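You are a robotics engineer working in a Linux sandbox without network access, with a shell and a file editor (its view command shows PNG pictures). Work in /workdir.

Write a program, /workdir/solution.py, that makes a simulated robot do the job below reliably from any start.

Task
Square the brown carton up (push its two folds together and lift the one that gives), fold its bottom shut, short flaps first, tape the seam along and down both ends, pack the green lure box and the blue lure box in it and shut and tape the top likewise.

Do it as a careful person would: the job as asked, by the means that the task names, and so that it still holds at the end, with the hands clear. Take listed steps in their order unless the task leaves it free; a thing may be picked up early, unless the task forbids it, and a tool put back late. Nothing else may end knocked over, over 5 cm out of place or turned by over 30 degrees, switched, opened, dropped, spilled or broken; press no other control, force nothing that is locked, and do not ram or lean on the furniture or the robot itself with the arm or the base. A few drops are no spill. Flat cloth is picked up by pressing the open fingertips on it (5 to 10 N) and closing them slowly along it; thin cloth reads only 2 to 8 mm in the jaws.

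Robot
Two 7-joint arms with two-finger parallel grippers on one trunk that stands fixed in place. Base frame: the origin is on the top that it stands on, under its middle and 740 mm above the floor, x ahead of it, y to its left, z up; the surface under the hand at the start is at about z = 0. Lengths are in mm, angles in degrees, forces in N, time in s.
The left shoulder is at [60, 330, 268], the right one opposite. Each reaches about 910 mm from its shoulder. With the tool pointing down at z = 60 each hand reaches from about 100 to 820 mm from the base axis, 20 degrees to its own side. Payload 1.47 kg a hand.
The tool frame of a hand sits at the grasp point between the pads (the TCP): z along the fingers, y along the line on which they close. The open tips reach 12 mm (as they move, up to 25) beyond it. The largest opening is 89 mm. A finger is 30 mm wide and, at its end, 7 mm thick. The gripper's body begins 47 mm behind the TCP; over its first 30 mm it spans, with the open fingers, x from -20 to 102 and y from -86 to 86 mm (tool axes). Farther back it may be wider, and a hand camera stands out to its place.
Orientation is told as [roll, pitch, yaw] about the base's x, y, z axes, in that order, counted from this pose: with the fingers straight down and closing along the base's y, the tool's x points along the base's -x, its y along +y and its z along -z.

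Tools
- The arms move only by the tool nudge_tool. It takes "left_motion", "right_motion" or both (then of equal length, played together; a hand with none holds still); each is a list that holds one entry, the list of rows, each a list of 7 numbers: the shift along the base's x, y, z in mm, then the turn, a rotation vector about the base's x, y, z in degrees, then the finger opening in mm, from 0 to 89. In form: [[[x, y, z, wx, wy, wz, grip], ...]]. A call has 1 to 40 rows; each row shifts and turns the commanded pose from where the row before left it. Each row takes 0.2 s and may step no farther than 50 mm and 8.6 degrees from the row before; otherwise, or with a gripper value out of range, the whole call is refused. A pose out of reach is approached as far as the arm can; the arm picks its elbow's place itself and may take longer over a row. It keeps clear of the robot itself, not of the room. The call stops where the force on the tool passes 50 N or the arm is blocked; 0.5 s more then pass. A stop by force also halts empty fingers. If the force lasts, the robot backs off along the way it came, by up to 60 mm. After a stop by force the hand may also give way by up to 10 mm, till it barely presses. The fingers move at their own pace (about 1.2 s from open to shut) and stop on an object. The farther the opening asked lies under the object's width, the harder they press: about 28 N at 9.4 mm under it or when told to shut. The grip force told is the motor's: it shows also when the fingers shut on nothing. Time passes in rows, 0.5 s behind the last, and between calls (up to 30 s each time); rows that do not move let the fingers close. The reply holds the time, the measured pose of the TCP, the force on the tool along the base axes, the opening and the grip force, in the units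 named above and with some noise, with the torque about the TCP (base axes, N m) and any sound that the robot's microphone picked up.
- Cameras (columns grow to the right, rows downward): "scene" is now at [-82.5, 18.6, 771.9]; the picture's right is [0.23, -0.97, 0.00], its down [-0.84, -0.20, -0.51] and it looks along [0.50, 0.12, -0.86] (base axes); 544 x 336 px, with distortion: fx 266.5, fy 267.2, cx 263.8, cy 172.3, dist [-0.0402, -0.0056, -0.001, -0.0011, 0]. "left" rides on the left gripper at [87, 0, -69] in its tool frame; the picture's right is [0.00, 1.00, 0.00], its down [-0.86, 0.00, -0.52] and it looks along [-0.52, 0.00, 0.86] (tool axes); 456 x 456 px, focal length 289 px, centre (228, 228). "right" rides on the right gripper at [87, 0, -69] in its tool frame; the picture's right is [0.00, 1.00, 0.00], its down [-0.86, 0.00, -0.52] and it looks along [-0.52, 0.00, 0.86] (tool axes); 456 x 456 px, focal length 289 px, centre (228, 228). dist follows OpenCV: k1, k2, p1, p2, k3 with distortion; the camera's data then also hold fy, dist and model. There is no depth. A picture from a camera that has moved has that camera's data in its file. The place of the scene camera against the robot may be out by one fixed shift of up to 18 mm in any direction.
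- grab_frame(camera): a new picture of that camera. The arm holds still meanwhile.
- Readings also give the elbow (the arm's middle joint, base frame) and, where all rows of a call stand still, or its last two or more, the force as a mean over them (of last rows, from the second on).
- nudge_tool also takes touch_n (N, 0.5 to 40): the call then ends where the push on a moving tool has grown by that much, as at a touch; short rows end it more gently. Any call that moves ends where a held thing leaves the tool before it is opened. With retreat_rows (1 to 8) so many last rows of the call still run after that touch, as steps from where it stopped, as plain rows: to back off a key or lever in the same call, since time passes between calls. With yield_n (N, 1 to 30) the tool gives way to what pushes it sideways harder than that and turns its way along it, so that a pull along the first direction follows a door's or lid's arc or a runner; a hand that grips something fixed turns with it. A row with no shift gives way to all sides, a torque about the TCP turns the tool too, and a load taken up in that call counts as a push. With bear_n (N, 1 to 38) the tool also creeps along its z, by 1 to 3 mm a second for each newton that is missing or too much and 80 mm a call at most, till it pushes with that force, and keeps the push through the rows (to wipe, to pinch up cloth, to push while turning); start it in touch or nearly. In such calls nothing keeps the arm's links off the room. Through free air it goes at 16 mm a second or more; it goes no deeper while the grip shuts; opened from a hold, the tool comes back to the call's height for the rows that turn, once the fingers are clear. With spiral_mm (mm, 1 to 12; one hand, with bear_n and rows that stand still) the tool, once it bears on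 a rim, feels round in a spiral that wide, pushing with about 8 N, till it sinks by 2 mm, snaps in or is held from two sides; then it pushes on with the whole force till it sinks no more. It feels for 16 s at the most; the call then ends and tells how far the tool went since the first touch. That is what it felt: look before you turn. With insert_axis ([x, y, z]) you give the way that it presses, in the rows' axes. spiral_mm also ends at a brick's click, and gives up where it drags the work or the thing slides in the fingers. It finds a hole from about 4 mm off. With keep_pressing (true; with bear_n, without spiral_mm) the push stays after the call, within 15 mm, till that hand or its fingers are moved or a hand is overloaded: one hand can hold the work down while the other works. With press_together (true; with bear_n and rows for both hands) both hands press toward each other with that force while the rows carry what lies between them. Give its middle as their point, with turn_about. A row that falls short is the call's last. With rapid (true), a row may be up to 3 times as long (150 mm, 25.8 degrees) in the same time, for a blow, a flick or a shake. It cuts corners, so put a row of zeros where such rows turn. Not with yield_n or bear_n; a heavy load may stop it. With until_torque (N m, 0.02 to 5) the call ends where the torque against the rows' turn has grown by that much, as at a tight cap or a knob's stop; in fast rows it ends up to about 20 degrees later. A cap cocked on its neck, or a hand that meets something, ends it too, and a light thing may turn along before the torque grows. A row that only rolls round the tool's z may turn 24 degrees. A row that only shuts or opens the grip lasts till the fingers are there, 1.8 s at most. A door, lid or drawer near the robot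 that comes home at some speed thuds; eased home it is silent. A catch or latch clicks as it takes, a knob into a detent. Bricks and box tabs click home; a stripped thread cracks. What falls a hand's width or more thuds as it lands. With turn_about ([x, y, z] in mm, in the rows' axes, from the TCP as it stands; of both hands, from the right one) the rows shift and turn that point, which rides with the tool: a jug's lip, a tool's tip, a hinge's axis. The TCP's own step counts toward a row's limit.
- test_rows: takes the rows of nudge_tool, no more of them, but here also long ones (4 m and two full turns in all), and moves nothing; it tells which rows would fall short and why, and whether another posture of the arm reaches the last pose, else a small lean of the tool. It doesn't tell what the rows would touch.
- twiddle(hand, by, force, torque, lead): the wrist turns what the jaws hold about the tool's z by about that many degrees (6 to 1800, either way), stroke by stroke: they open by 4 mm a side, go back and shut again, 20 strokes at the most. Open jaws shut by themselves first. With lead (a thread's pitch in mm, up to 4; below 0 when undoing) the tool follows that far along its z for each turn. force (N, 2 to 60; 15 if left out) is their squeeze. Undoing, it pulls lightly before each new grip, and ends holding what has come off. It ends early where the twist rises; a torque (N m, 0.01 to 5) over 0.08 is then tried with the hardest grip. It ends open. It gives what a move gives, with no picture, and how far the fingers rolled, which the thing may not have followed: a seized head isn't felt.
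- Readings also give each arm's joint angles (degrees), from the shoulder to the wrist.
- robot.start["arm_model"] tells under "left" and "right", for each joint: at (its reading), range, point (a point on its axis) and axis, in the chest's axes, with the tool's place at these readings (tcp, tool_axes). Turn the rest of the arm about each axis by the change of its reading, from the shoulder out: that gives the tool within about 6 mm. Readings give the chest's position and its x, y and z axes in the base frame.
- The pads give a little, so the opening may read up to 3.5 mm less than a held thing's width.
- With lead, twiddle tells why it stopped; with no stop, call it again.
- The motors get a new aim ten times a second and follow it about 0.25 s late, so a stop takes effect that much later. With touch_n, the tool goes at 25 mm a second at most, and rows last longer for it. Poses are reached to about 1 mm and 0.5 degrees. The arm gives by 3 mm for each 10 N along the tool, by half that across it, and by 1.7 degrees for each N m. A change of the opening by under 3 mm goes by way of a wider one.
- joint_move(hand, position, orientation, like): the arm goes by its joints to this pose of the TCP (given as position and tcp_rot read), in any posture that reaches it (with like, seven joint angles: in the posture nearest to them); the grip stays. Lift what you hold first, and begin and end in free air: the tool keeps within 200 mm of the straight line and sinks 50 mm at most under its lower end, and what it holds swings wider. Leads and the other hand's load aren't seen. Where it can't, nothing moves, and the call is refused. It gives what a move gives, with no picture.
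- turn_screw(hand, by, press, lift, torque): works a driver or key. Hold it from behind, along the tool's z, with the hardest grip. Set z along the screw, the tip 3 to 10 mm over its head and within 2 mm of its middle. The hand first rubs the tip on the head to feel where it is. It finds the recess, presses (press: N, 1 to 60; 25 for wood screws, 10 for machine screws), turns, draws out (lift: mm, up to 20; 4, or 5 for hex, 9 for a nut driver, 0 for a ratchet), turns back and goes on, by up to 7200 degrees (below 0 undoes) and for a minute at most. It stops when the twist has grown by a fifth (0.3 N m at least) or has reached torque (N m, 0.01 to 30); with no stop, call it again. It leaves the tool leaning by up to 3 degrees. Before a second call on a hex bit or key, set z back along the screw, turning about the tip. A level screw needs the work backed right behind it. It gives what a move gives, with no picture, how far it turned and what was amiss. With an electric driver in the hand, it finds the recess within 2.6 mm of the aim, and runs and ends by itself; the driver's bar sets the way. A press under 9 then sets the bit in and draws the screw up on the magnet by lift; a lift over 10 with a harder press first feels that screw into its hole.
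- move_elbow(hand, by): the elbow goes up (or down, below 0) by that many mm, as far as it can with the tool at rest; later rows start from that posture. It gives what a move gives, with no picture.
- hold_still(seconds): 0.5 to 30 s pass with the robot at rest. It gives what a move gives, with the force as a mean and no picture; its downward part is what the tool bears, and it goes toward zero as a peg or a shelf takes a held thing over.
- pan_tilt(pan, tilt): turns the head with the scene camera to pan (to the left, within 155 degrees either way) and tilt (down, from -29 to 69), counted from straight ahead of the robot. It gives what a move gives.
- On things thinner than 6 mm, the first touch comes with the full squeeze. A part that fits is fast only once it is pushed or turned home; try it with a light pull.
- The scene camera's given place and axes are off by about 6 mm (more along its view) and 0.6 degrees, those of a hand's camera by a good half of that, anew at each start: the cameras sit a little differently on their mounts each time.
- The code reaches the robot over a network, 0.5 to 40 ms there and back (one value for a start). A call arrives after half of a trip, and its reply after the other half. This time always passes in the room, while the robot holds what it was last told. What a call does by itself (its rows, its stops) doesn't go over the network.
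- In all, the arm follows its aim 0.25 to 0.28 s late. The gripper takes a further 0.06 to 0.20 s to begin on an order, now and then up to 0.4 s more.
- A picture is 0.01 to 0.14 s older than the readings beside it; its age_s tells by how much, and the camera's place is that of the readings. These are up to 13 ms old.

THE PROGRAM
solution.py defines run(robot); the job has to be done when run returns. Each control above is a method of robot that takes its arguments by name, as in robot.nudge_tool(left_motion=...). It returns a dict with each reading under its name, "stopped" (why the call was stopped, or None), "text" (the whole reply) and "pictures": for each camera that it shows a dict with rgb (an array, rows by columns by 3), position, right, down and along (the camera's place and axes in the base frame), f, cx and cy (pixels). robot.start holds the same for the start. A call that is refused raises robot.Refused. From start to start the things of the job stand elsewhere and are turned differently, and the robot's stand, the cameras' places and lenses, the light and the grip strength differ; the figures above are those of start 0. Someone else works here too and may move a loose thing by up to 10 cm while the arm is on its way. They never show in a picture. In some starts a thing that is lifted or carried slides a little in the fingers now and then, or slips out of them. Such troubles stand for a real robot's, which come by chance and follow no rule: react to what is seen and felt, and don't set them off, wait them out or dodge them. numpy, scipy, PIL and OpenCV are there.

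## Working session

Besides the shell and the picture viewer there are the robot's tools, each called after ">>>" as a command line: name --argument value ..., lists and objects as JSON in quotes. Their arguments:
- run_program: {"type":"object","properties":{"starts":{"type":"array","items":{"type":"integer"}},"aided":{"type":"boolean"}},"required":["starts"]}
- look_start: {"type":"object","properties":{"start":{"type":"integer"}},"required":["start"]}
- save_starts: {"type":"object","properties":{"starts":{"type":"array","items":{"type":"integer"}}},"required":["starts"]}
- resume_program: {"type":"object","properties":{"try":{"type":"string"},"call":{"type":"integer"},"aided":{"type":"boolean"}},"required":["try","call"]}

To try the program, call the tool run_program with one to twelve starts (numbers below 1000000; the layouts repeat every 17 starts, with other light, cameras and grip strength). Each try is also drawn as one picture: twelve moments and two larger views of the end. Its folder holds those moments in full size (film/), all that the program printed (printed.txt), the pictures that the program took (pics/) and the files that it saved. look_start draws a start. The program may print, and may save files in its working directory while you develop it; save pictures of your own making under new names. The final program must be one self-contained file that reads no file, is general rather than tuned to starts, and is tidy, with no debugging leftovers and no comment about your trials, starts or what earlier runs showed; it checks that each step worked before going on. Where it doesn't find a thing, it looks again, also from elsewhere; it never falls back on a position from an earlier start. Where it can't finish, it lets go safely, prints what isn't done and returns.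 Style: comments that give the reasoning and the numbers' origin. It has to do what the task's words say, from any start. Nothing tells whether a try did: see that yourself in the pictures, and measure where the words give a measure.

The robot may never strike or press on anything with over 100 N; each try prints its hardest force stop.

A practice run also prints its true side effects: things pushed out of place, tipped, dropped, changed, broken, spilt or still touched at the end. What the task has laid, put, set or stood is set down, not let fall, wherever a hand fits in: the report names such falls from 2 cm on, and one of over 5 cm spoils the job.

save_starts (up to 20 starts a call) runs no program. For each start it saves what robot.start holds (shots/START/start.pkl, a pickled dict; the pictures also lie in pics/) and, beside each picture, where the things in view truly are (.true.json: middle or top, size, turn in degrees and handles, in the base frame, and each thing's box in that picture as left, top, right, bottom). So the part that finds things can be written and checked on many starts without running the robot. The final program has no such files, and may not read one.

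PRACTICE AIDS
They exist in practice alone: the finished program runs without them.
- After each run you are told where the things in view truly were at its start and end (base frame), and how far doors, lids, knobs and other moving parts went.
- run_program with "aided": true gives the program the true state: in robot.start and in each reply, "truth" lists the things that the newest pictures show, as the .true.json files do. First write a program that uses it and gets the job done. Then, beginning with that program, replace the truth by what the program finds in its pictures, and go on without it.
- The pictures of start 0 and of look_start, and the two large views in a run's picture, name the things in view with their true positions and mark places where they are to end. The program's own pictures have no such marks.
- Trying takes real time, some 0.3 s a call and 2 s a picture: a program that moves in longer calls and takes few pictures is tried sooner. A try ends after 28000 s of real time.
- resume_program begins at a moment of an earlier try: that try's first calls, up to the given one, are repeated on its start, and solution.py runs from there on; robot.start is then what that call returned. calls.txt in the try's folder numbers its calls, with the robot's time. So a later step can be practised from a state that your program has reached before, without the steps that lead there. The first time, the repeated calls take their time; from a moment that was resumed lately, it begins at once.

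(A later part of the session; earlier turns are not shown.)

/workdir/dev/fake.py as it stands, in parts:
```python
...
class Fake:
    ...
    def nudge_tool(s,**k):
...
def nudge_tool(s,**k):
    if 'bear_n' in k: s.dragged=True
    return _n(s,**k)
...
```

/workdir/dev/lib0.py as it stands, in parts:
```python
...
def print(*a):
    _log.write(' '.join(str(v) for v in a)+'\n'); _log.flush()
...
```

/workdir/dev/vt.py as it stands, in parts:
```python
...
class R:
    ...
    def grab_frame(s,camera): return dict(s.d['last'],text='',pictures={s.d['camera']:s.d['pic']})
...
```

>>> run_program --starts '[36,40,53,54,55,56,57,58,59,60,61,62]' --aided true

```text
start 36: the program ran to its end; ended at 841 s after 454 calls; force stops 0; side effects: none; picture: runs/075_start36/film.png
truly, at the start (base frame, mm): green lure box middle [273.0, 93.0, 16.0], turned -157.0 degrees; brown carton inside top [87.0, -77.0, 79.0], turned -90.0 degrees; blue lure box middle [276.0, 251.0, 16.0], turned -31.0 degrees; carton leaflet middle [620.0, -151.0, 133.0], turned -90.0 degrees; red sock middle [437.0, 363.0, 22.0]; brown carton back top flap middle [206.0, -227.0, 11.0], turned to 0.0 degrees (shut 90.0, open 0.0); brown carton front top flap middle [206.0, -77.0, 2.0], turned to 0.0 degrees (shut 90.0, open 0.0); brown carton left top flap middle [202.0, -42.0, 8.0], turned to 0.0 degrees (shut 90.0, open 0.0); yellow wiping cloth middle [581.0, 176.0, 22.0]; blue wiping cloth middle [624.0, 318.0, 21.0]; washing basket middle [622.0, 264.0, 25.0], turned -90.0 degrees; brown carton back wall middle [124.0, -227.0, 11.0], turned to 178.0 degrees (shut 90.0, open 0.0); brown carton left wall middle [124.0, -42.0, 8.0], turned to 2.0 degrees (shut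 90.0, open 0.0)
truly, at the end (base frame, mm): brown carton middle [380.0, -31.0, 45.0], turned -90.0 degrees; red tape gun middle [181.0, -493.0, 29.0], turned 10.0 degrees; red sock middle [437.0, 363.0, 22.0]; red sock middle [420.0, -670.0, 24.0]; teal t-shirt middle [626.0, -580.0, 39.0]; shirt basket middle [622.0, -576.0, 35.0], turned -90.0 degrees
truly, parts that move: brown carton back top flap turns from 90 (shut) to 0 (open) degrees: 0 at the start, 0 to 90.3 on the way, 90 at the end; brown carton front top flap turns from 90 (shut) to 0 (open) degrees: 0 at the start, -1.5 to 90.3 on the way, 90 at the end; brown carton left top flap turns from 90 (shut) to 0 (open) degrees: 0 at the start, 0 to 94.9 on the way, 89.7 at the end; brown carton back wall turns from 90 (shut) to 0 (open) degrees: 178 at the start, 47.8 to 178 on the way, 90.2 at the end; brown carton left wall turns from 90 (shut) to 0 (open) degrees: 2 at the start, 2 to 132.2 on the way, 89.8 at the end; brown carton right top flap turns from 90 (shut) to 0 (open) degrees: -0 at the start, -0 to 93.2 on the way, 89.7 at the end; brown carton left bottom flap turns from 90 (shut) to 0 (open) degrees: 0 at the start, -5.9 to 146.5 on the way, 89.7 at the end; brown carton front bottom flap turns from 90 (shut) to 0 (open) degrees: 0 at the start, 0 to 90.3 on the way, 90 at the end
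Could not slide the carton into place and set the head camera: the fingers landed on something beside the blue lure box.
The carton is packed and taped.

start 40: the program ran to its end; ended at 846 s after 455 calls; force stops 0; side effects: none; picture: runs/075_start40/film.png
truly, at the start (base frame, mm): green lure box middle [229.0, 78.0, 16.0], turned -177.0 degrees; brown carton inside top [194.0, -87.0, 79.0], turned -88.0 degrees; blue lure box middle [218.0, 293.0, 16.0], turned -147.0 degrees; carton leaflet middle [576.0, -157.0, 133.0], turned -81.0 degrees; red sock middle [437.0, 363.0, 22.0]; brown carton front top flap middle [312.0, -82.0, 2.0], turned to 0.0 degrees (shut 90.0, open 0.0); brown carton left top flap middle [307.0, -47.0, 8.0], turned to 0.0 degrees (shut 90.0, open 0.0); brown carton back top flap middle [318.0, -232.0, 11.0], turned to 0.0 degrees (shut 90.0, open 0.0); yellow wiping cloth middle [581.0, 176.0, 22.0]; brown carton left wall middle [229.0, -51.0, 8.0], turned to 2.0 degrees (shut 90.0, open 0.0); brown carton back wall middle [237.0, -236.0, 11.0], turned to 178.0 degrees (shut 90.0, open 0.0); blue wiping cloth middle [624.0, 318.0, 21.0]; washing basket middle [622.0, 264.0, 25.0], turned -90.0 degrees; brown carton left bottom flap middle [152.0, -54.0, 8.0], turned to 0.0 degrees (shut 90.0, open 0.0); brown carton front bottom flap middle [149.0, -89.0, 2.0], turned to 0.0 degrees (shut 90.0, open 0.0); brown carton back bottom flap middle [156.0, -239.0, 11.0], turned to 0.0 degrees (shut 90.0, open 0.0)
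truly, at the end (base frame, mm): brown carton middle [376.0, -29.0, 45.0], turned -88.0 degrees; red tape gun middle [185.0, -488.0, 29.0], turned -12.0 degrees; red sock middle [437.0, 363.0, 22.0]; red sock middle [420.0, -670.0, 24.0]; teal t-shirt middle [626.0, -580.0, 39.0]; shirt basket middle [622.0, -576.0, 35.0], turned -90.0 degrees
truly, parts that move: brown carton front top flap turns from 90 (shut) to 0 (open) degrees: 0 at the start, -2 to 90.3 on the way, 90 at the end; brown carton left top flap turns from 90 (shut) to 0 (open) degrees: 0 at the start, 0 to 95 on the way, 89.7 at the end; brown carton back top flap turns from 90 (shut) to 0 (open) degrees: 0 at the start, 0 to 90.3 on the way, 90 at the end; brown carton left wall turns from 90 (shut) to 0 (open) degrees: 2 at the start, 2 to 131 on the way, 89.8 at the end; brown carton back wall turns from 90 (shut) to 0 (open) degrees: 178 at the start, 49 to 178 on the way, 90.2 at the end; brown carton left bottom flap turns from 90 (shut) to 0 (open) degrees: 0 at the start, -6.1 to 148.4 on the way, 89.7 at the end; brown carton front bottom flap turns from 90 (shut) to 0 (open) degrees: 0 at the start, 0 to 90.3 on the way, 90 at the end; brown carton back bottom flap turns from 90 (shut) to 0 (open) degrees: 0 at the start, -1.3 to 90.3 on the way, 90 at the end
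The carton is packed and taped.

start 53: the program ran to its end; ended at 830 s after 444 calls; force stops 0; side effects: none; picture: runs/075_start53/film.png
truly, at the start (base frame, mm): green lure box middle [273.0, 93.0, 16.0], turned -157.0 degrees; brown carton inside top [87.0, -77.0, 79.0], turned -90.0 degrees; blue lure box middle [276.0, 251.0, 16.0], turned -31.0 degrees; carton leaflet middle [620.0, -151.0, 133.0], turned -90.0 degrees; red sock middle [437.0, 363.0, 22.0]; yellow wiping cloth middle [581.0, 176.0, 22.0]; brown carton back top flap middle [206.0, -227.0, 11.0], turned to 0.0 degrees (shut 90.0, open 0.0); brown carton front top flap middle [206.0, -77.0, 2.0], turned to 0.0 degrees (shut 90.0, open 0.0); brown carton left top flap middle [202.0, -42.0, 8.0], turned to 0.0 degrees (shut 90.0, open 0.0); washing basket middle [622.0, 264.0, 25.0], turned -90.0 degrees; blue wiping cloth middle [624.0, 318.0, 21.0]; brown carton back wall middle [124.0, -227.0, 11.0], turned to 178.0 degrees (shut 90.0, open 0.0); brown carton left wall middle [124.0, -42.0, 8.0], turned to 2.0 degrees (shut 90.0, open 0.0)
truly, at the end (base frame, mm): brown carton middle [371.0, -29.0, 45.0], turned -90.0 degrees; red sock middle [437.0, 363.0, 22.0]; red tape gun middle [174.0, -490.0, 29.0], turned 10.0 degrees; red sock middle [420.0, -670.0, 24.0]; teal t-shirt middle [626.0, -580.0, 39.0]; shirt basket middle [622.0, -576.0, 35.0], turned -90.0 degrees
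truly, parts that move: brown carton back top flap turns from 90 (shut) to 0 (open) degrees: 0 at the start, 0 to 90.3 on the way, 90 at the end; brown carton front top flap turns from 90 (shut) to 0 (open) degrees: 0 at the start, -1.5 to 90.3 on the way, 90 at the end; brown carton left top flap turns from 90 (shut) to 0 (open) degrees: 0 at the start, 0 to 96.3 on the way, 89.7 at the end; brown carton back wall turns from 90 (shut) to 0 (open) degrees: 178 at the start, 49.4 to 178 on the way, 91.1 at the end; brown carton left wall turns from 90 (shut) to 0 (open) degrees: 2 at the start, 2 to 130.6 on the way, 88.9 at the end; brown carton right top flap turns from 90 (shut) to 0 (open) degrees: -0 at the start, -0 to 94.3 on the way, 89.7 at the end; brown carton left bottom flap turns from 90 (shut) to 0 (open) degrees: 0 at the start, -6 to 146.8 on the way, 89.7 at the end; brown carton front bottom flap turns from 90 (shut) to 0 (open) degrees: 0 at the start, 0 to 90.3 on the way, 90 at the end
The carton is packed and taped.

start 54: the program ran to its end; ended at 572 s after 314 calls; force stops 0; side effects: none; picture: runs/075_start54/film.png
truly, at the start (base frame, mm): green lure box middle [201.0, 44.0, 16.0], turned -157.0 degrees; brown carton inside top [87.0, -140.0, 79.0], turned -102.0 degrees; blue lure box middle [188.0, 212.0, 16.0], turned 109.0 degrees; yellow wiping cloth middle [581.0, 126.0, 22.0]; carton leaflet middle [550.0, -220.0, 133.0], turned -93.0 degrees; washing basket middle [622.0, 214.0, 25.0], turned -90.0 degrees; blue wiping cloth middle [623.0, 269.0, 21.0]; red sock middle [437.0, 313.0, 22.0]; brown carton back top flap middle [172.0, -312.0, 11.0], turned to 0.0 degrees (shut 90.0, open 0.0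); red tape gun middle [239.0, -555.0, 29.0], turned 17.0 degrees; brown carton front top flap middle [203.0, -165.0, 2.0], turned to 0.0 degrees (shut 90.0, open 0.0); brown carton left top flap middle [206.0, -130.0, 8.0], turned to 0.0 degrees (shut 90.0, open 0.0); brown carton back wall middle [92.0, -295.0, 11.0], turned to 178.0 degrees (shut 90.0, open 0.0); brown carton left wall middle [130.0, -114.0, 8.0], turned to 2.0 degrees (shut 90.0, open 0.0)
truly, at the end (base frame, mm): brown carton middle [223.0, -34.0, 119.0], turned -91.0 degrees; green lure box middle [72.0, 119.0, 16.0], turned 180.0 degrees; brown carton inside top [300.0, -35.0, 156.0], turned -91.0 degrees; blue lure box middle [236.0, 238.0, 16.0], turned 90.0 degrees; red tape gun middle [367.0, -330.0, 27.0], turned 130.0 degrees; red sock middle [437.0, 313.0, 22.0]; red sock middle [421.0, -720.0, 24.0]; brown carton right bottom flap middle [299.0, -109.0, 158.0], turned to 90.0 degrees (shut 90.0, open 0.0); carton leaflet middle [561.0, -220.0, 133.0], turned -90.0 degrees; brown carton left wall middle [301.0, 77.0, 119.0], turned to 89.9 degrees (shut 90.0, open 0.0); brown carton left bottom flap middle [301.0, 39.0, 158.0], turned to 90.0 degrees (shut 90.0, open 0.0); teal t-shirt middle [626.0, -629.0, 39.0]
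truly, parts that move: brown carton back top flap turns from 90 (shut) to 0 (open) degrees: 0 at the start, 0 to 3.4 on the way, 1 at the end; brown carton front top flap turns from 90 (shut) to 0 (open) degrees: 0 at the start, -2.2 to 1 on the way, 0.4 at the end; brown carton left top flap turns from 90 (shut) to 0 (open) degrees: 0 at the start, 0 to 0.4 on the way, 0.3 at the end; brown carton back wall turns from 90 (shut) to 0 (open) degrees: 178 at the start, 49.2 to 178 on the way, 90.1 at the end; brown carton left wall turns from 90 (shut) to 0 (open) degrees: 2 at the start, 2 to 130.8 on the way, 89.9 at the end; brown carton left bottom flap turns from 90 (shut) to 0 (open) degrees: 0 at the start, -6.4 to 149.6 on the way, 90 at the end; brown carton front bottom flap turns from 90 (shut) to 0 (open) degrees: 0 at the start, 0 to 90.3 on the way, 90.3 at the end; brown carton back bottom flap turns from 90 (shut) to 0 (open) degrees: 0 at the start, -1.3 to 90.3 on the way, 90.1 at the end
Could not tape the bottom: stopped in row 9 (right hand): the held thing left the tool; the commanded pose is now the measured one.
Could not tape the bottom: the gun is not to be seen as it should be.
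Could not tape the bottom: the gun is not to be seen as it should be.
Could not tape the bottom: the gun is not to be seen as it should be.
Could not tape the bottom: the gun is not to be seen as it should be.
Not done: tape the bottom; turn the carton over; pack the green lure box; pack the blue lure box; fold the top; tape the top; put the tape gun back

start 55: the program ran to its end; ended at 858 s after 454 calls; force stops 0; side effects: none; picture: runs/075_start55/film.png
truly, at the start (base frame, mm): green lure box middle [215.0, 125.0, 16.0], turned -12.0 degrees; brown carton inside top [177.0, -76.0, 79.0], turned -80.0 degrees; blue lure box middle [106.0, 224.0, 16.0], turned 7.0 degrees; red sock middle [437.0, 363.0, 22.0]; yellow wiping cloth middle [581.0, 176.0, 22.0]; washing basket middle [622.0, 264.0, 25.0], turned -90.0 degrees; carton leaflet middle [551.0, -158.0, 133.0], turned -83.0 degrees; blue wiping cloth middle [624.0, 318.0, 21.0]; brown carton front top flap middle [294.0, -56.0, 2.0], turned to 0.0 degrees (shut 90.0, open 0.0); brown carton left top flap middle [284.0, -22.0, 8.0], turned to 0.0 degrees (shut 90.0, open 0.0); brown carton back top flap middle [319.0, -203.0, 11.0], turned to 0.0 degrees (shut 90.0, open 0.0); brown carton left wall middle [208.0, -35.0, 8.0], turned to 2.0 degrees (shut 90.0, open 0.0); brown carton back wall middle [239.0, -217.0, 11.0], turned to 178.0 degrees (shut 90.0, open 0.0); brown carton left bottom flap middle [131.0, -48.0, 8.0], turned to 0.0 degrees (shut 90.0, open 0.0); brown carton front bottom flap middle [133.0, -83.0, 2.0], turned to 0.0 degrees (shut 90.0, open 0.0); brown carton back bottom flap middle [159.0, -231.0, 11.0], turned to 0.0 degrees (shut 90.0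, open 0.0)
truly, at the end (base frame, mm): brown carton middle [377.0, -33.0, 45.0], turned -90.0 degrees; red tape gun middle [223.0, -498.0, 29.0], turned 16.0 degrees; red sock middle [437.0, 363.0, 22.0]; red sock middle [420.0, -670.0, 24.0]; teal t-shirt middle [626.0, -580.0, 39.0]; shirt basket middle [622.0, -576.0, 35.0], turned -90.0 degrees
truly, parts that move: brown carton front top flap turns from 90 (shut) to 0 (open) degrees: 0 at the start, -1.5 to 90.3 on the way, 90 at the end; brown carton left top flap turns from 90 (shut) to 0 (open) degrees: 0 at the start, 0 to 96.5 on the way, 89.7 at the end; brown carton back top flap turns from 90 (shut) to 0 (open) degrees: 0 at the start, -0.9 to 90.3 on the way, 90 at the end; brown carton left wall turns from 90 (shut) to 0 (open) degrees: 2 at the start, 2 to 130.9 on the way, 89.6 at the end; brown carton back wall turns from 90 (shut) to 0 (open) degrees: 178 at the start, 49.1 to 178 on the way, 90.4 at the end; brown carton left bottom flap turns from 90 (shut) to 0 (open) degrees: 0 at the start, -5.8 to 146.6 on the way, 89.7 at the end; brown carton front bottom flap turns from 90 (shut) to 0 (open) degrees: 0 at the start, 0 to 90.3 on the way, 90 at the end; brown carton back bottom flap turns from 90 (shut) to 0 (open) degrees: 0 at the start, -1.2 to 90.3 on the way, 90 at the end
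Could not slide the carton into place and set the head camera: stopped in row 6 (right hand): the held thing left the tool; the commanded pose is now the measured one.
The carton is packed and taped.

start 56: the program ran to its end; ended at 813 s after 426 calls; force stops 0; side effects: none; picture: runs/075_start56/film.png
truly, at the start (base frame, mm): green lure box middle [280.0, 98.0, 16.0], turned 86.0 degrees; brown carton inside top [87.0, -77.0, 79.0], turned -90.0 degrees; blue lure box middle [240.0, 286.0, 16.0], turned -128.0 degrees; red sock middle [437.0, 363.0, 22.0]; carton leaflet middle [620.0, -151.0, 133.0], turned -90.0 degrees; brown carton front top flap middle [206.0, -77.0, 2.0], turned to 0.0 degrees (shut 90.0, open 0.0); brown carton left top flap middle [202.0, -42.0, 8.0], turned to 0.0 degrees (shut 90.0, open 0.0); yellow wiping cloth middle [581.0, 176.0, 22.0]; brown carton back top flap middle [206.0, -227.0, 11.0], turned to 0.0 degrees (shut 90.0, open 0.0); blue wiping cloth middle [624.0, 318.0, 21.0]; washing basket middle [622.0, 264.0, 25.0], turned -90.0 degrees; brown carton left wall middle [124.0, -42.0, 8.0], turned to 2.0 degrees (shut 90.0, open 0.0); brown carton back wall middle [124.0, -227.0, 11.0], turned to 178.0 degrees (shut 90.0, open 0.0); brown carton left bottom flap middle [47.0, -42.0, 8.0], turned to 0.0 degrees (shut 90.0, open 0.0)
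truly, at the end (base frame, mm): brown carton middle [375.0, -30.0, 45.0], turned -90.0 degrees; red tape gun middle [178.0, -492.0, 29.0], turned 10.0 degrees; red sock middle [437.0, 363.0, 22.0]; red sock middle [420.0, -670.0, 24.0]; teal t-shirt middle [626.0, -580.0, 39.0]; shirt basket middle [622.0, -576.0, 35.0], turned -90.0 degrees
truly, parts that move: brown carton front top flap turns from 90 (shut) to 0 (open) degrees: 0 at the start, -1.7 to 90.3 on the way, 90 at the end; brown carton left top flap turns from 90 (shut) to 0 (open) degrees: 0 at the start, 0 to 95.6 on the way, 89.7 at the end; brown carton back top flap turns from 90 (shut) to 0 (open) degrees: 0 at the start, -0.4 to 90.3 on the way, 90 at the end; brown carton left wall turns from 90 (shut) to 0 (open) degrees: 2 at the start, 2 to 131.9 on the way, 89.5 at the end; brown carton back wall turns from 90 (shut) to 0 (open) degrees: 178 at the start, 48.1 to 178 on the way, 90.5 at the end; brown carton left bottom flap turns from 90 (shut) to 0 (open) degrees: 0 at the start, -5.9 to 148.8 on the way, 89.7 at the end; brown carton right top flap turns from 90 (shut) to 0 (open) degrees: -0 at the start, -0 to 93.7 on the way, 89.7 at the end; brown carton front bottom flap turns from 90 (shut) to 0 (open) degrees: 0 at the start, 0 to 90.3 on the way, 90 at the end
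The carton is packed and taped.

start 57: the program ran to its end; ended at 495 s after 271 calls; force stops 0; side effects: tape gun on the floor; picture: runs/075_start57/film.png
truly, at the start (base frame, mm): brown carton middle [231.0, -86.0, 2.0], turned -88.0 degrees; green lure box middle [229.0, 78.0, 16.0], turned -177.0 degrees; brown carton inside top [194.0, -87.0, 79.0], turned -88.0 degrees; blue lure box middle [218.0, 293.0, 16.0], turned -147.0 degrees; carton leaflet middle [576.0, -156.0, 133.0], turned -81.0 degrees; brown carton back top flap middle [318.0, -232.0, 11.0], turned to 0.0 degrees (shut 90.0, open 0.0); brown carton front top flap middle [312.0, -82.0, 2.0], turned to 0.0 degrees (shut 90.0, open 0.0); brown carton left top flap middle [307.0, -47.0, 8.0], turned to 0.0 degrees (shut 90.0, open 0.0); brown carton back wall middle [237.0, -235.0, 11.0], turned to 178.0 degrees (shut 90.0, open 0.0); brown carton left wall middle [229.0, -51.0, 8.0], turned to 2.0 degrees (shut 90.0, open 0.0); yellow wiping cloth middle [581.0, 176.0, 22.0]; red sock middle [437.0, 363.0, 22.0]; brown carton back bottom flap middle [156.0, -239.0, 11.0], turned to 0.0 degrees (shut 90.0, open 0.0); brown carton front bottom flap middle [149.0, -89.0, 2.0], turned to 0.0 degrees (shut 90.0, open 0.0); brown carton left bottom flap middle [152.0, -54.0, 8.0], turned to 0.0 degrees (shut 90.0, open 0.0); washing basket middle [622.0, 264.0, 25.0], turned -90.0 degrees
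truly, at the end (base frame, mm): brown carton middle [222.0, -29.0, 119.0], turned -90.0 degrees; green lure box middle [115.0, 178.0, 16.0], turned -177.0 degrees; brown carton inside top [298.0, -30.0, 156.0], turned -90.0 degrees; blue lure box middle [171.0, 294.0, 16.0], turned -132.0 degrees; red sock middle [437.0, 363.0, 22.0]; red sock middle [421.0, -670.0, 24.0]; brown carton right bottom flap middle [299.0, -104.0, 158.0], turned to 90.0 degrees (shut 90.0, open 0.0); brown carton left wall middle [299.0, 81.0, 119.0], turned to 89.1 degrees (shut 90.0, open 0.0); teal t-shirt middle [626.0, -579.0, 39.0]; brown carton left bottom flap middle [298.0, 43.0, 158.0], turned to 90.0 degrees (shut 90.0, open 0.0); shirt basket middle [622.0, -576.0, 35.0], turned -90.0 degrees
truly, parts that move: brown carton back top flap turns from 90 (shut) to 0 (open) degrees: 0 at the start, -0.1 to 3.1 on the way, 0.3 at the end; brown carton front top flap turns from 90 (shut) to 0 (open) degrees: 0 at the start, -1.7 to 1.5 on the way, 1.2 at the end; brown carton left top flap turns from 90 (shut) to 0 (open) degrees: 0 at the start, 0 to 0.4 on the way, 0.3 at the end; brown carton back wall turns from 90 (shut) to 0 (open) degrees: 178 at the start, 49.8 to 178 on the way, 90.9 at the end; brown carton left wall turns from 90 (shut) to 0 (open) degrees: 2 at the start, 2 to 130.2 on the way, 89.1 at the end; brown carton back bottom flap turns from 90 (shut) to 0 (open) degrees: 0 at the start, -1.3 to 90.3 on the way, 90 at the end; brown carton front bottom flap turns from 90 (shut) to 0 (open) degrees: 0 at the start, 0 to 90.3 on the way, 90.3 at the end; brown carton left bottom flap turns from 90 (shut) to 0 (open) degrees: 0 at the start, -6 to 145.7 on the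 way, 90 at the end
Could not tape the bottom: stopped in row 17 (right hand): the held thing left the tool; the commanded pose is now the measured one.
Could not tape the bottom: the gun is not to be seen as it should be.
Could not tape the bottom: the gun is not to be seen as it should be.
Could not tape the bottom: the gun is not to be seen as it should be.
Could not tape the bottom: the gun is not to be seen as it should be.
Not done: tape the bottom; turn the carton over; pack the green lure box; pack the blue lure box; fold the top; tape the top; put the tape gun back

start 58: the program ran to its end; ended at 839 s after 445 calls; force stops 0; side effects: none; picture: runs/075_start58/film.png
truly, at the start (base frame, mm): green lure box middle [192.0, 120.0, 16.0], turned 162.0 degrees; brown carton inside top [113.0, -149.0, 79.0], turned -72.0 degrees; blue lure box middle [249.0, 267.0, 16.0], turned 92.0 degrees; carton leaflet middle [595.0, -173.0, 133.0], turned -96.0 degrees; brown carton back top flap middle [272.0, -254.0, 11.0], turned to 0.0 degrees (shut 90.0, open 0.0); brown carton front top flap middle [225.0, -112.0, 2.0], turned to 0.0 degrees (shut 90.0, open 0.0); brown carton left top flap middle [210.0, -80.0, 8.0], turned to 0.0 degrees (shut 90.0, open 0.0); yellow wiping cloth middle [581.0, 176.0, 22.0]; brown carton back wall middle [195.0, -280.0, 11.0], turned to 178.0 degrees (shut 90.0, open 0.0); red sock middle [437.0, 363.0, 22.0]; brown carton left wall middle [137.0, -104.0, 8.0], turned to 2.0 degrees (shut 90.0, open 0.0); washing basket middle [622.0, 264.0, 25.0], turned -90.0 degrees; brown carton back bottom flap middle [118.0, -305.0, 11.0], turned to 0.0 degrees (shut 90.0, open 0.0); red tape gun middle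 [275.0, -505.0, 29.0], turned 17.0 degrees; blue wiping cloth middle [624.0, 318.0, 21.0]; brown carton front bottom flap middle [71.0, -163.0, 2.0], turned to 0.0 degrees (shut 90.0, open 0.0)
truly, at the end (base frame, mm): brown carton middle [374.0, -32.0, 45.0], turned -89.0 degrees; red tape gun middle [280.0, -503.0, 29.0], turned 17.0 degrees; red sock middle [437.0, 363.0, 22.0]; red sock middle [420.0, -670.0, 24.0]; teal t-shirt middle [626.0, -580.0, 39.0]; shirt basket middle [622.0, -576.0, 35.0], turned -90.0 degrees
truly, parts that move: brown carton back top flap turns from 90 (shut) to 0 (open) degrees: 0 at the start, 0 to 90.3 on the way, 90 at the end; brown carton front top flap turns from 90 (shut) to 0 (open) degrees: 0 at the start, -1.4 to 90.3 on the way, 90 at the end; brown carton left top flap turns from 90 (shut) to 0 (open) degrees: 0 at the start, 0 to 96.3 on the way, 89.7 at the end; brown carton back wall turns from 90 (shut) to 0 (open) degrees: 178 at the start, 48.9 to 178 on the way, 90.3 at the end; brown carton left wall turns from 90 (shut) to 0 (open) degrees: 2 at the start, 2 to 131.1 on the way, 89.7 at the end; brown carton back bottom flap turns from 90 (shut) to 0 (open) degrees: 0 at the start, -0.7 to 90.4 on the way, 90 at the end; brown carton front bottom flap turns from 90 (shut) to 0 (open) degrees: 0 at the start, 0 to 90.4 on the way, 90 at the end; brown carton left bottom flap turns from 90 (shut) to 0 (open) degrees: 0 at the start, -5.8 to 147.1 on the way, 89.7 at the end
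The carton is packed and taped.

start 59: the program ran to its end; ended at 888 s after 489 calls; force stops 0; side effects: none; picture: runs/075_start59/film.png
truly, at the start (base frame, mm): green lure box middle [312.0, 116.0, 16.0], turned -176.0 degrees; brown carton inside top [133.0, -132.0, 79.0], turned -69.0 degrees; blue lure box middle [295.0, 238.0, 16.0], turned -19.0 degrees; yellow wiping cloth middle [581.0, 176.0, 22.0]; brown carton back top flap middle [297.0, -230.0, 11.0], turned to 0.0 degrees (shut 90.0, open 0.0); red sock middle [437.0, 363.0, 22.0]; brown carton front top flap middle [244.0, -90.0, 2.0], turned to 0.0 degrees (shut 90.0, open 0.0); carton leaflet middle [617.0, -185.0, 133.0], turned -91.0 degrees; washing basket middle [622.0, 264.0, 25.0], turned -90.0 degrees; brown carton left top flap middle [228.0, -58.0, 8.0], turned to 0.0 degrees (shut 90.0, open 0.0); brown carton back wall middle [220.0, -259.0, 11.0], turned to 178.0 degrees (shut 90.0, open 0.0); blue wiping cloth middle [623.0, 319.0, 21.0]; brown carton left wall middle [155.0, -86.0, 8.0], turned to 2.0 degrees (shut 90.0, open 0.0); brown carton back bottom flap middle [144.0, -288.0, 11.0], turned to 0.0 degrees (shut 90.0, open 0.0); brown carton front bottom flap middle [91.0, -147.0, 2.0], turned to 0.0 degrees (shut 90.0, open 0.0); brown carton left bottom flap middle [83.0, -113.0, 8.0], turned to 0.0 degrees (shut 90.0, open 0.0)
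truly, at the end (base frame, mm): brown carton middle [377.0, -31.0, 45.0], turned -89.0 degrees; red sock middle [437.0, 363.0, 22.0]; red tape gun middle [174.0, -490.0, 29.0], turned -10.0 degrees; red sock middle [421.0, -670.0, 24.0]; teal t-shirt middle [626.0, -579.0, 39.0]; shirt basket middle [622.0, -576.0, 35.0], turned -90.0 degrees
truly, parts that move: brown carton back top flap turns from 90 (shut) to 0 (open) degrees: 0 at the start, 0 to 90.3 on the way, 90 at the end; brown carton front top flap turns from 90 (shut) to 0 (open) degrees: 0 at the start, -1.7 to 90.3 on the way, 90 at the end; brown carton left top flap turns from 90 (shut) to 0 (open) degrees: 0 at the start, 0 to 96.2 on the way, 89.7 at the end; brown carton back wall turns from 90 (shut) to 0 (open) degrees: 178 at the start, 48.9 to 178 on the way, 90.1 at the end; brown carton left wall turns from 90 (shut) to 0 (open) degrees: 2 at the start, 2 to 131.1 on the way, 89.9 at the end; brown carton back bottom flap turns from 90 (shut) to 0 (open) degrees: 0 at the start, -0.9 to 90.3 on the way, 90 at the end; brown carton front bottom flap turns from 90 (shut) to 0 (open) degrees: 0 at the start, 0 to 90.3 on the way, 90 at the end; brown carton left bottom flap turns from 90 (shut) to 0 (open) degrees: 0 at the start, -5.9 to 147.3 on the way, 89.7 at the end
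The carton is packed and taped.

start 60: the program ran to its end; ended at 541 s after 294 calls; force stops 0; side effects: none; picture: runs/075_start60/film.png
truly, at the start (base frame, mm): green lure box middle [262.0, 151.0, 16.0], turned 1.0 degrees; brown carton inside top [112.0, -154.0, 79.0], turned -100.0 degrees; blue lure box middle [255.0, 330.0, 16.0], turned -124.0 degrees; carton leaflet middle [574.0, -167.0, 133.0], turned -93.0 degrees; yellow wiping cloth middle [581.0, 176.0, 22.0]; red sock middle [437.0, 363.0, 22.0]; washing basket middle [622.0, 264.0, 25.0], turned -90.0 degrees; blue wiping cloth middle [623.0, 319.0, 21.0]; brown carton left top flap middle [231.0, -140.0, 8.0], turned to 0.0 degrees (shut 90.0, open 0.0); brown carton front top flap middle [228.0, -175.0, 2.0], turned to 0.0 degrees (shut 90.0, open 0.0); brown carton back top flap middle [202.0, -323.0, 11.0], turned to 0.0 degrees (shut 90.0, open 0.0); brown carton left wall middle [154.0, -126.0, 8.0], turned to 2.0 degrees (shut 90.0, open 0.0); brown carton back wall middle [122.0, -308.0, 11.0], turned to 178.0 degrees (shut 90.0, open 0.0); brown carton left bottom flap middle [78.0, -112.0, 8.0], turned to 0.0 degrees (shut 90.0, open 0.0); red tape gun middle [195.0, -517.0, 29.0], turned -6.0 degrees; brown carton front bottom flap middle [68.0, -146.0, 2.0], turned to 0.0 degrees (shut 90.0, open 0.0)
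truly, at the end (base frame, mm): brown carton middle [222.0, -33.0, 119.0], turned -91.0 degrees; green lure box middle [111.0, 111.0, 16.0], turned 59.0 degrees; brown carton inside top [299.0, -34.0, 156.0], turned -91.0 degrees; blue lure box middle [255.0, 330.0, 16.0], turned -124.0 degrees; red sock middle [437.0, 363.0, 22.0]; red sock middle [421.0, -670.0, 24.0]; red tape gun middle [379.0, -271.0, 27.0], turned 137.0 degrees; brown carton right bottom flap middle [298.0, -108.0, 158.0], turned to 90.0 degrees (shut 90.0, open 0.0); brown carton left wall middle [301.0, 77.0, 119.0], turned to 89.9 degrees (shut 90.0, open 0.0); teal t-shirt middle [626.0, -579.0, 39.0]; shirt basket middle [622.0, -576.0, 35.0], turned -90.0 degrees; brown carton left bottom flap middle [300.0, 39.0, 158.0], turned to 90.0 degrees (shut 90.0, open 0.0)
truly, parts that move: brown carton left top flap turns from 90 (shut) to 0 (open) degrees: 0 at the start, 0 to 0.4 on the way, 0.3 at the end; brown carton front top flap turns from 90 (shut) to 0 (open) degrees: 0 at the start, -1.6 to 1.3 on the way, 1.2 at the end; brown carton back top flap turns from 90 (shut) to 0 (open) degrees: 0 at the start, 0 to 3.2 on the way, 0.5 at the end; brown carton left wall turns from 90 (shut) to 0 (open) degrees: 2 at the start, 2 to 130.8 on the way, 89.9 at the end; brown carton back wall turns from 90 (shut) to 0 (open) degrees: 178 at the start, 49.2 to 178 on the way, 90.1 at the end; brown carton left bottom flap turns from 90 (shut) to 0 (open) degrees: 0 at the start, -6.1 to 150 on the way, 90 at the end; brown carton front bottom flap turns from 90 (shut) to 0 (open) degrees: 0 at the start, 0 to 90.3 on the way, 90.3 at the end; brown carton back bottom flap turns from 90 (shut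) to 0 (open) degrees: 0 at the start, -1.3 to 90.3 on the way, 90.2 at the end
Could not tape the bottom: stopped in row 9 (right hand): the held thing left the tool; the commanded pose is now the measured one.
Could not tape the bottom: the gun is not to be seen as it should be.
Could not tape the bottom: the gun is not to be seen as it should be.
Could not tape the bottom: the gun is not to be seen as it should be.
Could not tape the bottom: the gun is not to be seen as it should be.
Not done: tape the bottom; turn the carton over; pack the green lure box; pack the blue lure box; fold the top; tape the top; put the tape gun back

start 61: the program ran to its end; ended at 856 s after 472 calls; force stops 0; side effects: none; picture: runs/075_start61/film.png
truly, at the start (base frame, mm): green lure box middle [239.0, 184.0, 16.0], turned 12.0 degrees; brown carton inside top [93.0, -15.0, 79.0], turned -86.0 degrees; blue lure box middle [215.0, 334.0, 16.0], turned 152.0 degrees; carton leaflet middle [584.0, -113.0, 133.0], turned -91.0 degrees; red tape gun middle [187.0, -471.0, 29.0], turned 7.0 degrees; teal t-shirt middle [626.0, -530.0, 39.0]; shirt basket middle [622.0, -526.0, 35.0], turned -90.0 degrees; brown carton back top flap middle [221.0, -156.0, 11.0], turned to 0.0 degrees (shut 90.0, open 0.0); red sock middle [420.0, -620.0, 24.0]; brown carton back wall middle [140.0, -162.0, 11.0], turned to 178.0 degrees (shut 90.0, open 0.0)
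truly, at the end (base frame, mm): brown carton middle [375.0, -30.0, 45.0], turned -90.0 degrees; red sock middle [437.0, 413.0, 22.0]; red tape gun middle [187.0, -472.0, 29.0], turned 7.0 degrees; red sock middle [420.0, -620.0, 24.0]; teal t-shirt middle [626.0, -530.0, 39.0]; shirt basket middle [622.0, -526.0, 35.0], turned -90.0 degrees
truly, parts that move: brown carton back top flap turns from 90 (shut) to 0 (open) degrees: 0 at the start, -0.2 to 90.3 on the way, 90 at the end; brown carton back wall turns from 90 (shut) to 0 (open) degrees: 178 at the start, 49.1 to 178 on the way, 90.3 at the end; brown carton front top flap turns from 90 (shut) to 0 (open) degrees: 0 at the start, -2.3 to 90.3 on the way, 90 at the end; brown carton left top flap turns from 90 (shut) to 0 (open) degrees: 0 at the start, 0 to 96.3 on the way, 89.7 at the end; brown carton right top flap turns from 90 (shut) to 0 (open) degrees: -0 at the start, -0 to 93.5 on the way, 89.7 at the end; brown carton left wall turns from 90 (shut) to 0 (open) degrees: 2 at the start, 2 to 130.9 on the way, 89.7 at the end; brown carton right wall turns from 90 (shut) to 0 (open) degrees: 2 at the start, 2 to 130.9 on the way, 89.7 at the end; brown carton back bottom flap turns from 90 (shut) to 0 (open) degrees: 0 at the start, -1.1 to 90.4 on the way, 90 at the end
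The carton is packed and taped.

start 62: the program ran to its end; ended at 875 s after 479 calls; force stops 0; side effects: none; picture: runs/075_start62/film.png
truly, at the start (base frame, mm): green lure box middle [227.0, 159.0, 16.0], turned 157.0 degrees; brown carton inside top [112.0, -88.0, 79.0], turned -114.0 degrees; blue lure box middle [273.0, 327.0, 16.0], turned 38.0 degrees; carton leaflet middle [565.0, -162.0, 133.0], turned -87.0 degrees; red sock middle [437.0, 363.0, 22.0]; yellow wiping cloth middle [581.0, 176.0, 22.0]; blue wiping cloth middle [624.0, 318.0, 21.0]; washing basket middle [622.0, 264.0, 25.0], turned -90.0 degrees; brown carton left top flap middle [231.0, -103.0, 8.0], turned to 0.0 degrees (shut 90.0, open 0.0); brown carton front top flap middle [220.0, -136.0, 2.0], turned to 0.0 degrees (shut 90.0, open 0.0); brown carton left wall middle [160.0, -71.0, 8.0], turned to 2.0 degrees (shut 90.0, open 0.0)
truly, at the end (base frame, mm): brown carton middle [379.0, -28.0, 45.0], turned -89.0 degrees; red tape gun middle [272.0, -486.0, 29.0], turned 11.0 degrees; red sock middle [437.0, 363.0, 22.0]; red sock middle [420.0, -670.0, 24.0]; teal t-shirt middle [626.0, -580.0, 39.0]; shirt basket middle [622.0, -576.0, 35.0], turned -90.0 degrees
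truly, parts that move: brown carton left top flap turns from 90 (shut) to 0 (open) degrees: 0 at the start, 0 to 96 on the way, 89.7 at the end; brown carton front top flap turns from 90 (shut) to 0 (open) degrees: 0 at the start, -1.3 to 90.3 on the way, 90 at the end; brown carton left wall turns from 90 (shut) to 0 (open) degrees: 2 at the start, 2 to 131.8 on the way, 89.8 at the end; brown carton back top flap turns from 90 (shut) to 0 (open) degrees: 0 at the start, 0 to 90.3 on the way, 90 at the end; brown carton back wall turns from 90 (shut) to 0 (open) degrees: 178 at the start, 48.2 to 178 on the way, 90.2 at the end; brown carton back bottom flap turns from 90 (shut) to 0 (open) degrees: 0 at the start, -1.2 to 90.3 on the way, 90 at the end; brown carton front bottom flap turns from 90 (shut) to 0 (open) degrees: 0 at the start, 0 to 90.3 on the way, 90 at the end; brown carton left bottom flap turns from 90 (shut) to 0 (open) degrees: 0 at the start, -5.9 to 143.6 on the way, 89.7 at the end
Could not slide the carton into place and set the head camera: stopped in row 7 (right hand): the held thing left the tool; the commanded pose is now the measured one.
Could not slide the carton into place and set the head camera: stopped in row 4 (right hand): the held thing left the tool; the commanded pose is now the measured one.
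Could not tape the bottom: stopped in row 7 (right hand): the held thing left the tool; the commanded pose is now the measured one.
The carton is packed and taped.
```

```bash
cd /workdir/dev; for s in 54 57 60; do grep -B16 -A3 -m1 'TROUBLE stopped in row .* (right' ../runs/075_start$s/log.txt | sed 's/blue@[^ ]* //; s/green@[^ ]* //; s/  */ /g' | cut -c1-150; echo; done
```

```text
#228 457s nudge R [301 -66 352] F[-0.2 -0.5 2.2] w22.1 g23 rip 
#229 459s nudge R [ 300 -106 352] F[0. 0.2 0.7] w22.1 g23 rip rip 
#230 461s nudge R [ 300 -106 352] F[-0.1 -0.2 3.1] w22.1 g23 rip 
#231 463s nudge R [ 299 -146 351] F[0.4 0.2 2.6] w22.1 g23 rip 
#232 466s nudge R [ 298 -186 352] F[0.3 0. 1.9] w22.1 g23 rip 
#233 468s nudge R [ 297 -226 351] F[ 0.2 -0.6 1.8] w22.1 g23 rip 
#234 471s nudge R [ 297 -298 299] F[-0.4 0.9 -4.1] w22.1 g22 
#235 473s nudge R [ 297 -294 299] F[-0.1 -1.4 -3.8] w22.1 g23 
#236 474s nudge R [ 297 -290 300] F[ 0.8 -0.6 -3.1] w22.1 g23 
#237 476s nudge R [ 296 -287 300] F[ 0.1 -1.8 -3.8] w22.1 g23 
#238 477s nudge R [ 297 -283 300] F[-0.2 -6.2 -3.8] w22.5 g23 rip 
#239 479s nudge R [ 297 -284 288] F[-0.9 -4.8 -3.6] w22.5 g23 rip 
#240 480s nudge R [ 298 -282 288] F[-0.6 -7.6 -4.1] w22.5 g23 
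#241 482s nudge R [ 298 -283 276] F[-0.6 -5.7 -3.1] w22.5 g23 rip 
#242 483s nudge R [ 298 -282 277] F[-0.5 -7.1 -4.5] w22.5 g23 
#243 485s nudge R [ 295 -365 333] F[-0.3 0.2 0.1] w0.2 g19 snap STOP row 9 (right hand): the held thing left the tool; the commanded 
TROUBLE stopped in row 9 (right hand): the held thing left the tool; the commanded pose is now the measured one ["('tape the bottom', lambda: self.tap
#244 485s pic scene bbf:90.1 brown@[223,-34,119]y-91t90 bw:90.1 fbf:90.3 lbf:90.0 rbf:90.0 redt@[367,-330,27]y130t176
#245 487s nudge L [233 -18 292] F[-0.4 -0.1 0.5] w88.8 
#246 489s joint R [ 344 -478 345] F[-1.3 -0.5 -0.5] w0.2 g18 q[ 14 -38 -29 126 -16 87 -8] 

#186 385s nudge L [244 -12 181] F[ 0.4 1.2 20. ] w89.5 
#187 385s pic right bbf:90.3 brown@[222,-30,119]y-90t90 bw:90.8 fbf:90.3 lbf:90.0 rbf:90.0 redt@[301,-285,377]y87t89
 > held_gun (52.13 [-51. -17. 31.5])
#188 390s nudge R [305 146 320] F[ 0.3 0.2 -5.4] w21.9 g19 
#189 392s nudge R [305 146 320] F[-0.3 -0.5 -4.9] w21.9 g20 
#190 393s nudge R [306 141 319] F[ 0.5 0.3 -3.7] w21.9 g20 
#191 395s nudge R [305 135 320] F[ 0.1 0.6 -3.8] w21.9 g20 
#192 396s nudge R [306 131 320] F[ 0.6 2.6 -4.3] w21.9 g20 
#193 397s nudge R [305 129 320] F[ 0.5 2.7 -4.3] w21.9 g20 
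#194 399s nudge R [305 127 321] F[-0.4 5.1 -4.8] w21.9 g20 
#195 400s nudge R [305 126 321] F[ 0.5 3.8 -3.6] w22.3 g20 
#196 401s nudge R [305 126 321] F[ 0.6 4.5 -3.8] w22.3 g20 
#197 403s nudge R [305 125 321] F[ 0.5 5.2 -3.6] w22.3 g20 
#198 404s nudge R [305 124 333] F[ 0.3 5.1 -3.6] w22.3 g20 rip 
#199 406s nudge R [305 124 344] F[ 0.7 5.7 -4.1] w22.3 g20 
#200 410s nudge R [308 5 362] F[ 1.1 -2. 0.8] w0.1 g14 snap thud thud STOP row 17 (right hand): the held thing left the tool; the commanded 
TROUBLE stopped in row 17 (right hand): the held thing left the tool; the commanded pose is now the measured one ["('tape the bottom', lambda: self.ta
#201 410s pic scene bbf:90.1 brown@[222,-30,119]y-90t90 bw:90.9 fbf:90.3 lbf:90.0 rbf:90.0
#202 411s nudge L [237 -12 292] F[0.3 0.2 0.6] w89.0 
#203 414s joint R [ 542 -288 262] F[-0.3 -0.3 -0.8] w0.1 g14 q[ 47 -1 -49 115 18 64 12] 

#209 427s nudge R [304 -24 356] F[-0.6 -0.3 2. ] w22.1 g28 
#210 430s nudge R [301 -65 356] F[-0.1 -0.4 1.8] w22.1 g28 rip 
#211 431s nudge R [302 -65 356] F[0.2 0. 2. ] w22.1 g28 
#212 434s nudge R [ 301 -104 356] F[-0.1 0.4 2.6] w22.1 g28 rip 
#213 436s nudge R [ 298 -145 355] F[-0.2 0.8 3.3] w22.1 g28 rip rip 
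#214 439s nudge R [ 298 -184 356] F[0.5 0.5 1.7] w22.1 g28 rip 
#215 440s nudge R [ 298 -185 355] F[-1.1 -1.1 4.6] w22.1 g28 
#216 443s nudge R [ 297 -224 354] F[-0.2 1. 4.9] w22.1 g28 rip 
#217 445s nudge R [ 294 -296 300] F[-0.6 -0.1 -3.8] w22.1 g28 
#218 447s nudge R [ 294 -293 300] F[ 0.4 0.1 -3.4] w22.1 g28 
#219 448s nudge R [ 294 -290 299] F[-0.1 -1.1 -4. ] w22.1 g28 
#220 450s nudge R [ 295 -288 299] F[ 0.3 -3.9 -5.1] w22.1 g28 rip 
#221 451s nudge R [ 295 -287 299] F[ 0.3 -5.1 -3.9] w22.1 g28 
#222 453s nudge R [ 295 -286 288] F[ 0.7 -5.4 -4. ] w22.5 g28 
#223 454s nudge R [ 296 -286 276] F[ 0.5 -4.9 -3.7] w22.5 g28 rip 
#224 456s nudge R [ 292 -374 351] F[-0.8 -0.9 0.1] w0.0 g20 snap STOP row 9 (right hand): the held thing left the tool; the commanded 
TROUBLE stopped in row 9 (right hand): the held thing left the tool; the commanded pose is now the measured one ["('tape the bottom', lambda: self.tap
#225 456s pic scene bbf:90.2 brown@[222,-33,119]y-91t90 bw:90.1 fbf:90.3 lbf:90.0 rbf:90.0 redt@[379,-271,27]y137t176
#226 458s nudge L [236 -18 294] F[-0.5 0.6 0. ] w88.9 
#227 460s joint R [ 344 -478 345] F[-0.1 0.5 0. ] w0.0 g20 q[ 15 -38 -30 125 -17 87 -8] 
```

```bash
cd /workdir/dev; grep -n '48[0-9]\.' ../runs/075_start54/calls.txt | head; cp ../solution.py /tmp/sol_keep.py; cat > ../solution.py <<'EOF'
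import numpy as np,re,cv2
def run(robot):
    f=open('log.txt','w')
    i=0
    for d,n in (((0,-30,0),4),((0,-50,70),12),((0,-30,76),6)):
        for k in range(n):
            r=robot.nudge_tool(right_motion=[[[*(np.array(d)/n).tolist(),0,0,0,0]]])
            i+=1
            print(i,r['right_position'],r['right_wrist_force'],r['right_moment'],r['right_width'],r['right_grip_force'],re.findall(r'^heard: (.*)$', r['text'], re.M),r['stopped'],file=f,flush=True)
            if i%2==0: cv2.imwrite(f'p{i:02d}.png',np.hstack([robot.grab_frame(camera='scene')['pictures']['scene']['rgb'][:,150:],cv2.resize(robot.grab_frame(camera='right')['pictures']['right']['rgb'],(336,336))])[...,::-1])
EOF
grep -h 'right hand): the held thing' ../runs/0{6[3-9],7*}_*/log.txt -H | grep -v ' L \[' | grep '#' | sed 's|../runs/||; s/log.txt:/ /; s/  */ /g; s/STOP row/row/; s/(right hand.*//' | grep 'w0\.' | cut -c1-120 | tail -40
```

```text
242:242 480.1 s nudge_tool
243:243 481.7 s nudge_tool
244:244 483.1 s nudge_tool
245:245 485.3 s nudge_tool
246:246 485.3 s grab_frame
247:247 486.9 s nudge_tool
248:248 488.7 s joint_move
063_start11/ #115 271s nudge R [ 240 -506 162] F[-0.3 -0.2 1. ] w0.2 g20 row 7 
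067_start26/ #159 337s nudge R [ 241 -528 203] F[ 0. -0.5 -0.5] w0.0 g22 row 11 
073_start40/ #378 684s nudge R [115 124 67] F[0. 0.5 1.2] w0.1 g23 row 3 
074_start37/ #53 78s nudge R [265 31 79] F[-3.1 1.8 1.1] w0.0 g23 row 3 
074_start47/ #414 754s nudge R [260 250 224] F[-0.2 0.4 -0.8] w0.0 g16 thud row 7 
074_start47/ #416 754s nudge R [260 249 224] F[-0.5 0.2 0.5] w0.0 g17 row 1 
075_start54/ #243 485s nudge R [ 295 -365 333] F[-0.3 0.2 0.1] w0.2 g19 snap row 9 
075_start55/ #23 35s nudge R [ 69 120 77] F[0.7 0.8 0.6] w0.0 g20 row 6 
075_start57/ #200 410s nudge R [308 5 362] F[ 1.1 -2. 0.8] w0.1 g14 snap thud thud row 17 
075_start60/ #224 456s nudge R [ 292 -374 351] F[-0.8 -0.9 0.1] w0.0 g20 snap row 9 
075_start62/ #24 39s nudge R [171 164 80] F[ 0.2 -0.2 1.2] w0.0 g18 row 7 
075_start62/ #40 63s nudge R [174 181 69] F[ 0.6 -0.5 -0.3] w0.0 g17 {'touch_n': 10} row 4 
075_start62/ #172 360s nudge R [ 238 -510 155] F[-0.1 -0.9 0.5] w0.0 g14 row 7 
```

>>> resume_program --try "075_start54" --call 244

```text
start 54: the program ran to its end; ended at 506 s after 44 calls; force stops 0; side effects: order carton front bottom is still touched; picture: runs/076_start54/film.png
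truly, at the start (base frame, mm): green lure box middle [201.0, 44.0, 16.0], turned -157.0 degrees; brown carton inside top [87.0, -140.0, 79.0], turned -102.0 degrees; blue lure box middle [188.0, 212.0, 16.0], turned 109.0 degrees; yellow wiping cloth middle [581.0, 126.0, 22.0]; carton leaflet middle [550.0, -220.0, 133.0], turned -93.0 degrees; washing basket middle [622.0, 214.0, 25.0], turned -90.0 degrees; blue wiping cloth middle [623.0, 269.0, 21.0]; red sock middle [437.0, 313.0, 22.0]; brown carton back top flap middle [172.0, -312.0, 11.0], turned to 0.0 degrees (shut 90.0, open 0.0); red tape gun middle [239.0, -555.0, 29.0], turned 17.0 degrees; brown carton front top flap middle [203.0, -165.0, 2.0], turned to 0.0 degrees (shut 90.0, open 0.0); brown carton left top flap middle [206.0, -130.0, 8.0], turned to 0.0 degrees (shut 90.0, open 0.0); brown carton back wall middle [92.0, -295.0, 11.0], turned to 178.0 degrees (shut 90.0, open 0.0); brown carton left wall middle [130.0, -114.0, 8.0], turned to 2.0 degrees (shut 90.0, open 0.0)
truly, at the end (base frame, mm): brown carton middle [223.0, -34.0, 119.0], turned -90.0 degrees; green lure box middle [71.0, 119.0, 16.0], turned -179.0 degrees; blue lure box middle [236.0, 237.0, 16.0], turned 90.0 degrees; brown carton front bottom flap middle [262.0, -34.0, 162.0], turned to 90.2 degrees (shut 90.0, open 0.0); brown carton back bottom flap middle [339.0, -34.0, 162.0], turned to 90.0 degrees (shut 90.0, open 0.0); brown carton right bottom flap middle [300.0, -108.0, 158.0], turned to 89.9 degrees (shut 90.0, open 0.0); brown carton front top flap middle [224.0, -34.0, 38.0], turned to 0.6 degrees (shut 90.0, open 0.0); red tape gun middle [279.0, -375.0, 29.0], turned 131.0 degrees; yellow wiping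 cloth middle [581.0, 126.0, 22.0]; carton leaflet middle [589.0, -219.0, 133.0], turned -83.0 degrees; red sock middle [437.0, 313.0, 22.0]
truly, parts that move: brown carton back top flap turns from 90 (shut) to 0 (open) degrees: 0 at the start, 0 to 3 on the way, 0.5 at the end; brown carton front top flap turns from 90 (shut) to 0 (open) degrees: 0 at the start, -1.8 to 1 on the way, 0.6 at the end; brown carton left top flap turns from 90 (shut) to 0 (open) degrees: 0 at the start, 0 to 0.4 on the way, 0.3 at the end; brown carton back wall turns from 90 (shut) to 0 (open) degrees: 178 at the start, 48.9 to 178 on the way, 90.1 at the end; brown carton left wall turns from 90 (shut) to 0 (open) degrees: 2 at the start, 2 to 131.1 on the way, 89.9 at the end; brown carton left bottom flap turns from 90 (shut) to 0 (open) degrees: 0 at the start, -6.2 to 149.5 on the way, 90 at the end; brown carton front bottom flap turns from 90 (shut) to 0 (open) degrees: 0 at the start, 0 to 90.3 on the way, 90.2 at the end; brown carton back bottom flap turns from 90 (shut) to 0 (open) degrees: 0 at the start, 0 to 90.3 on the way, 90 at the end
```

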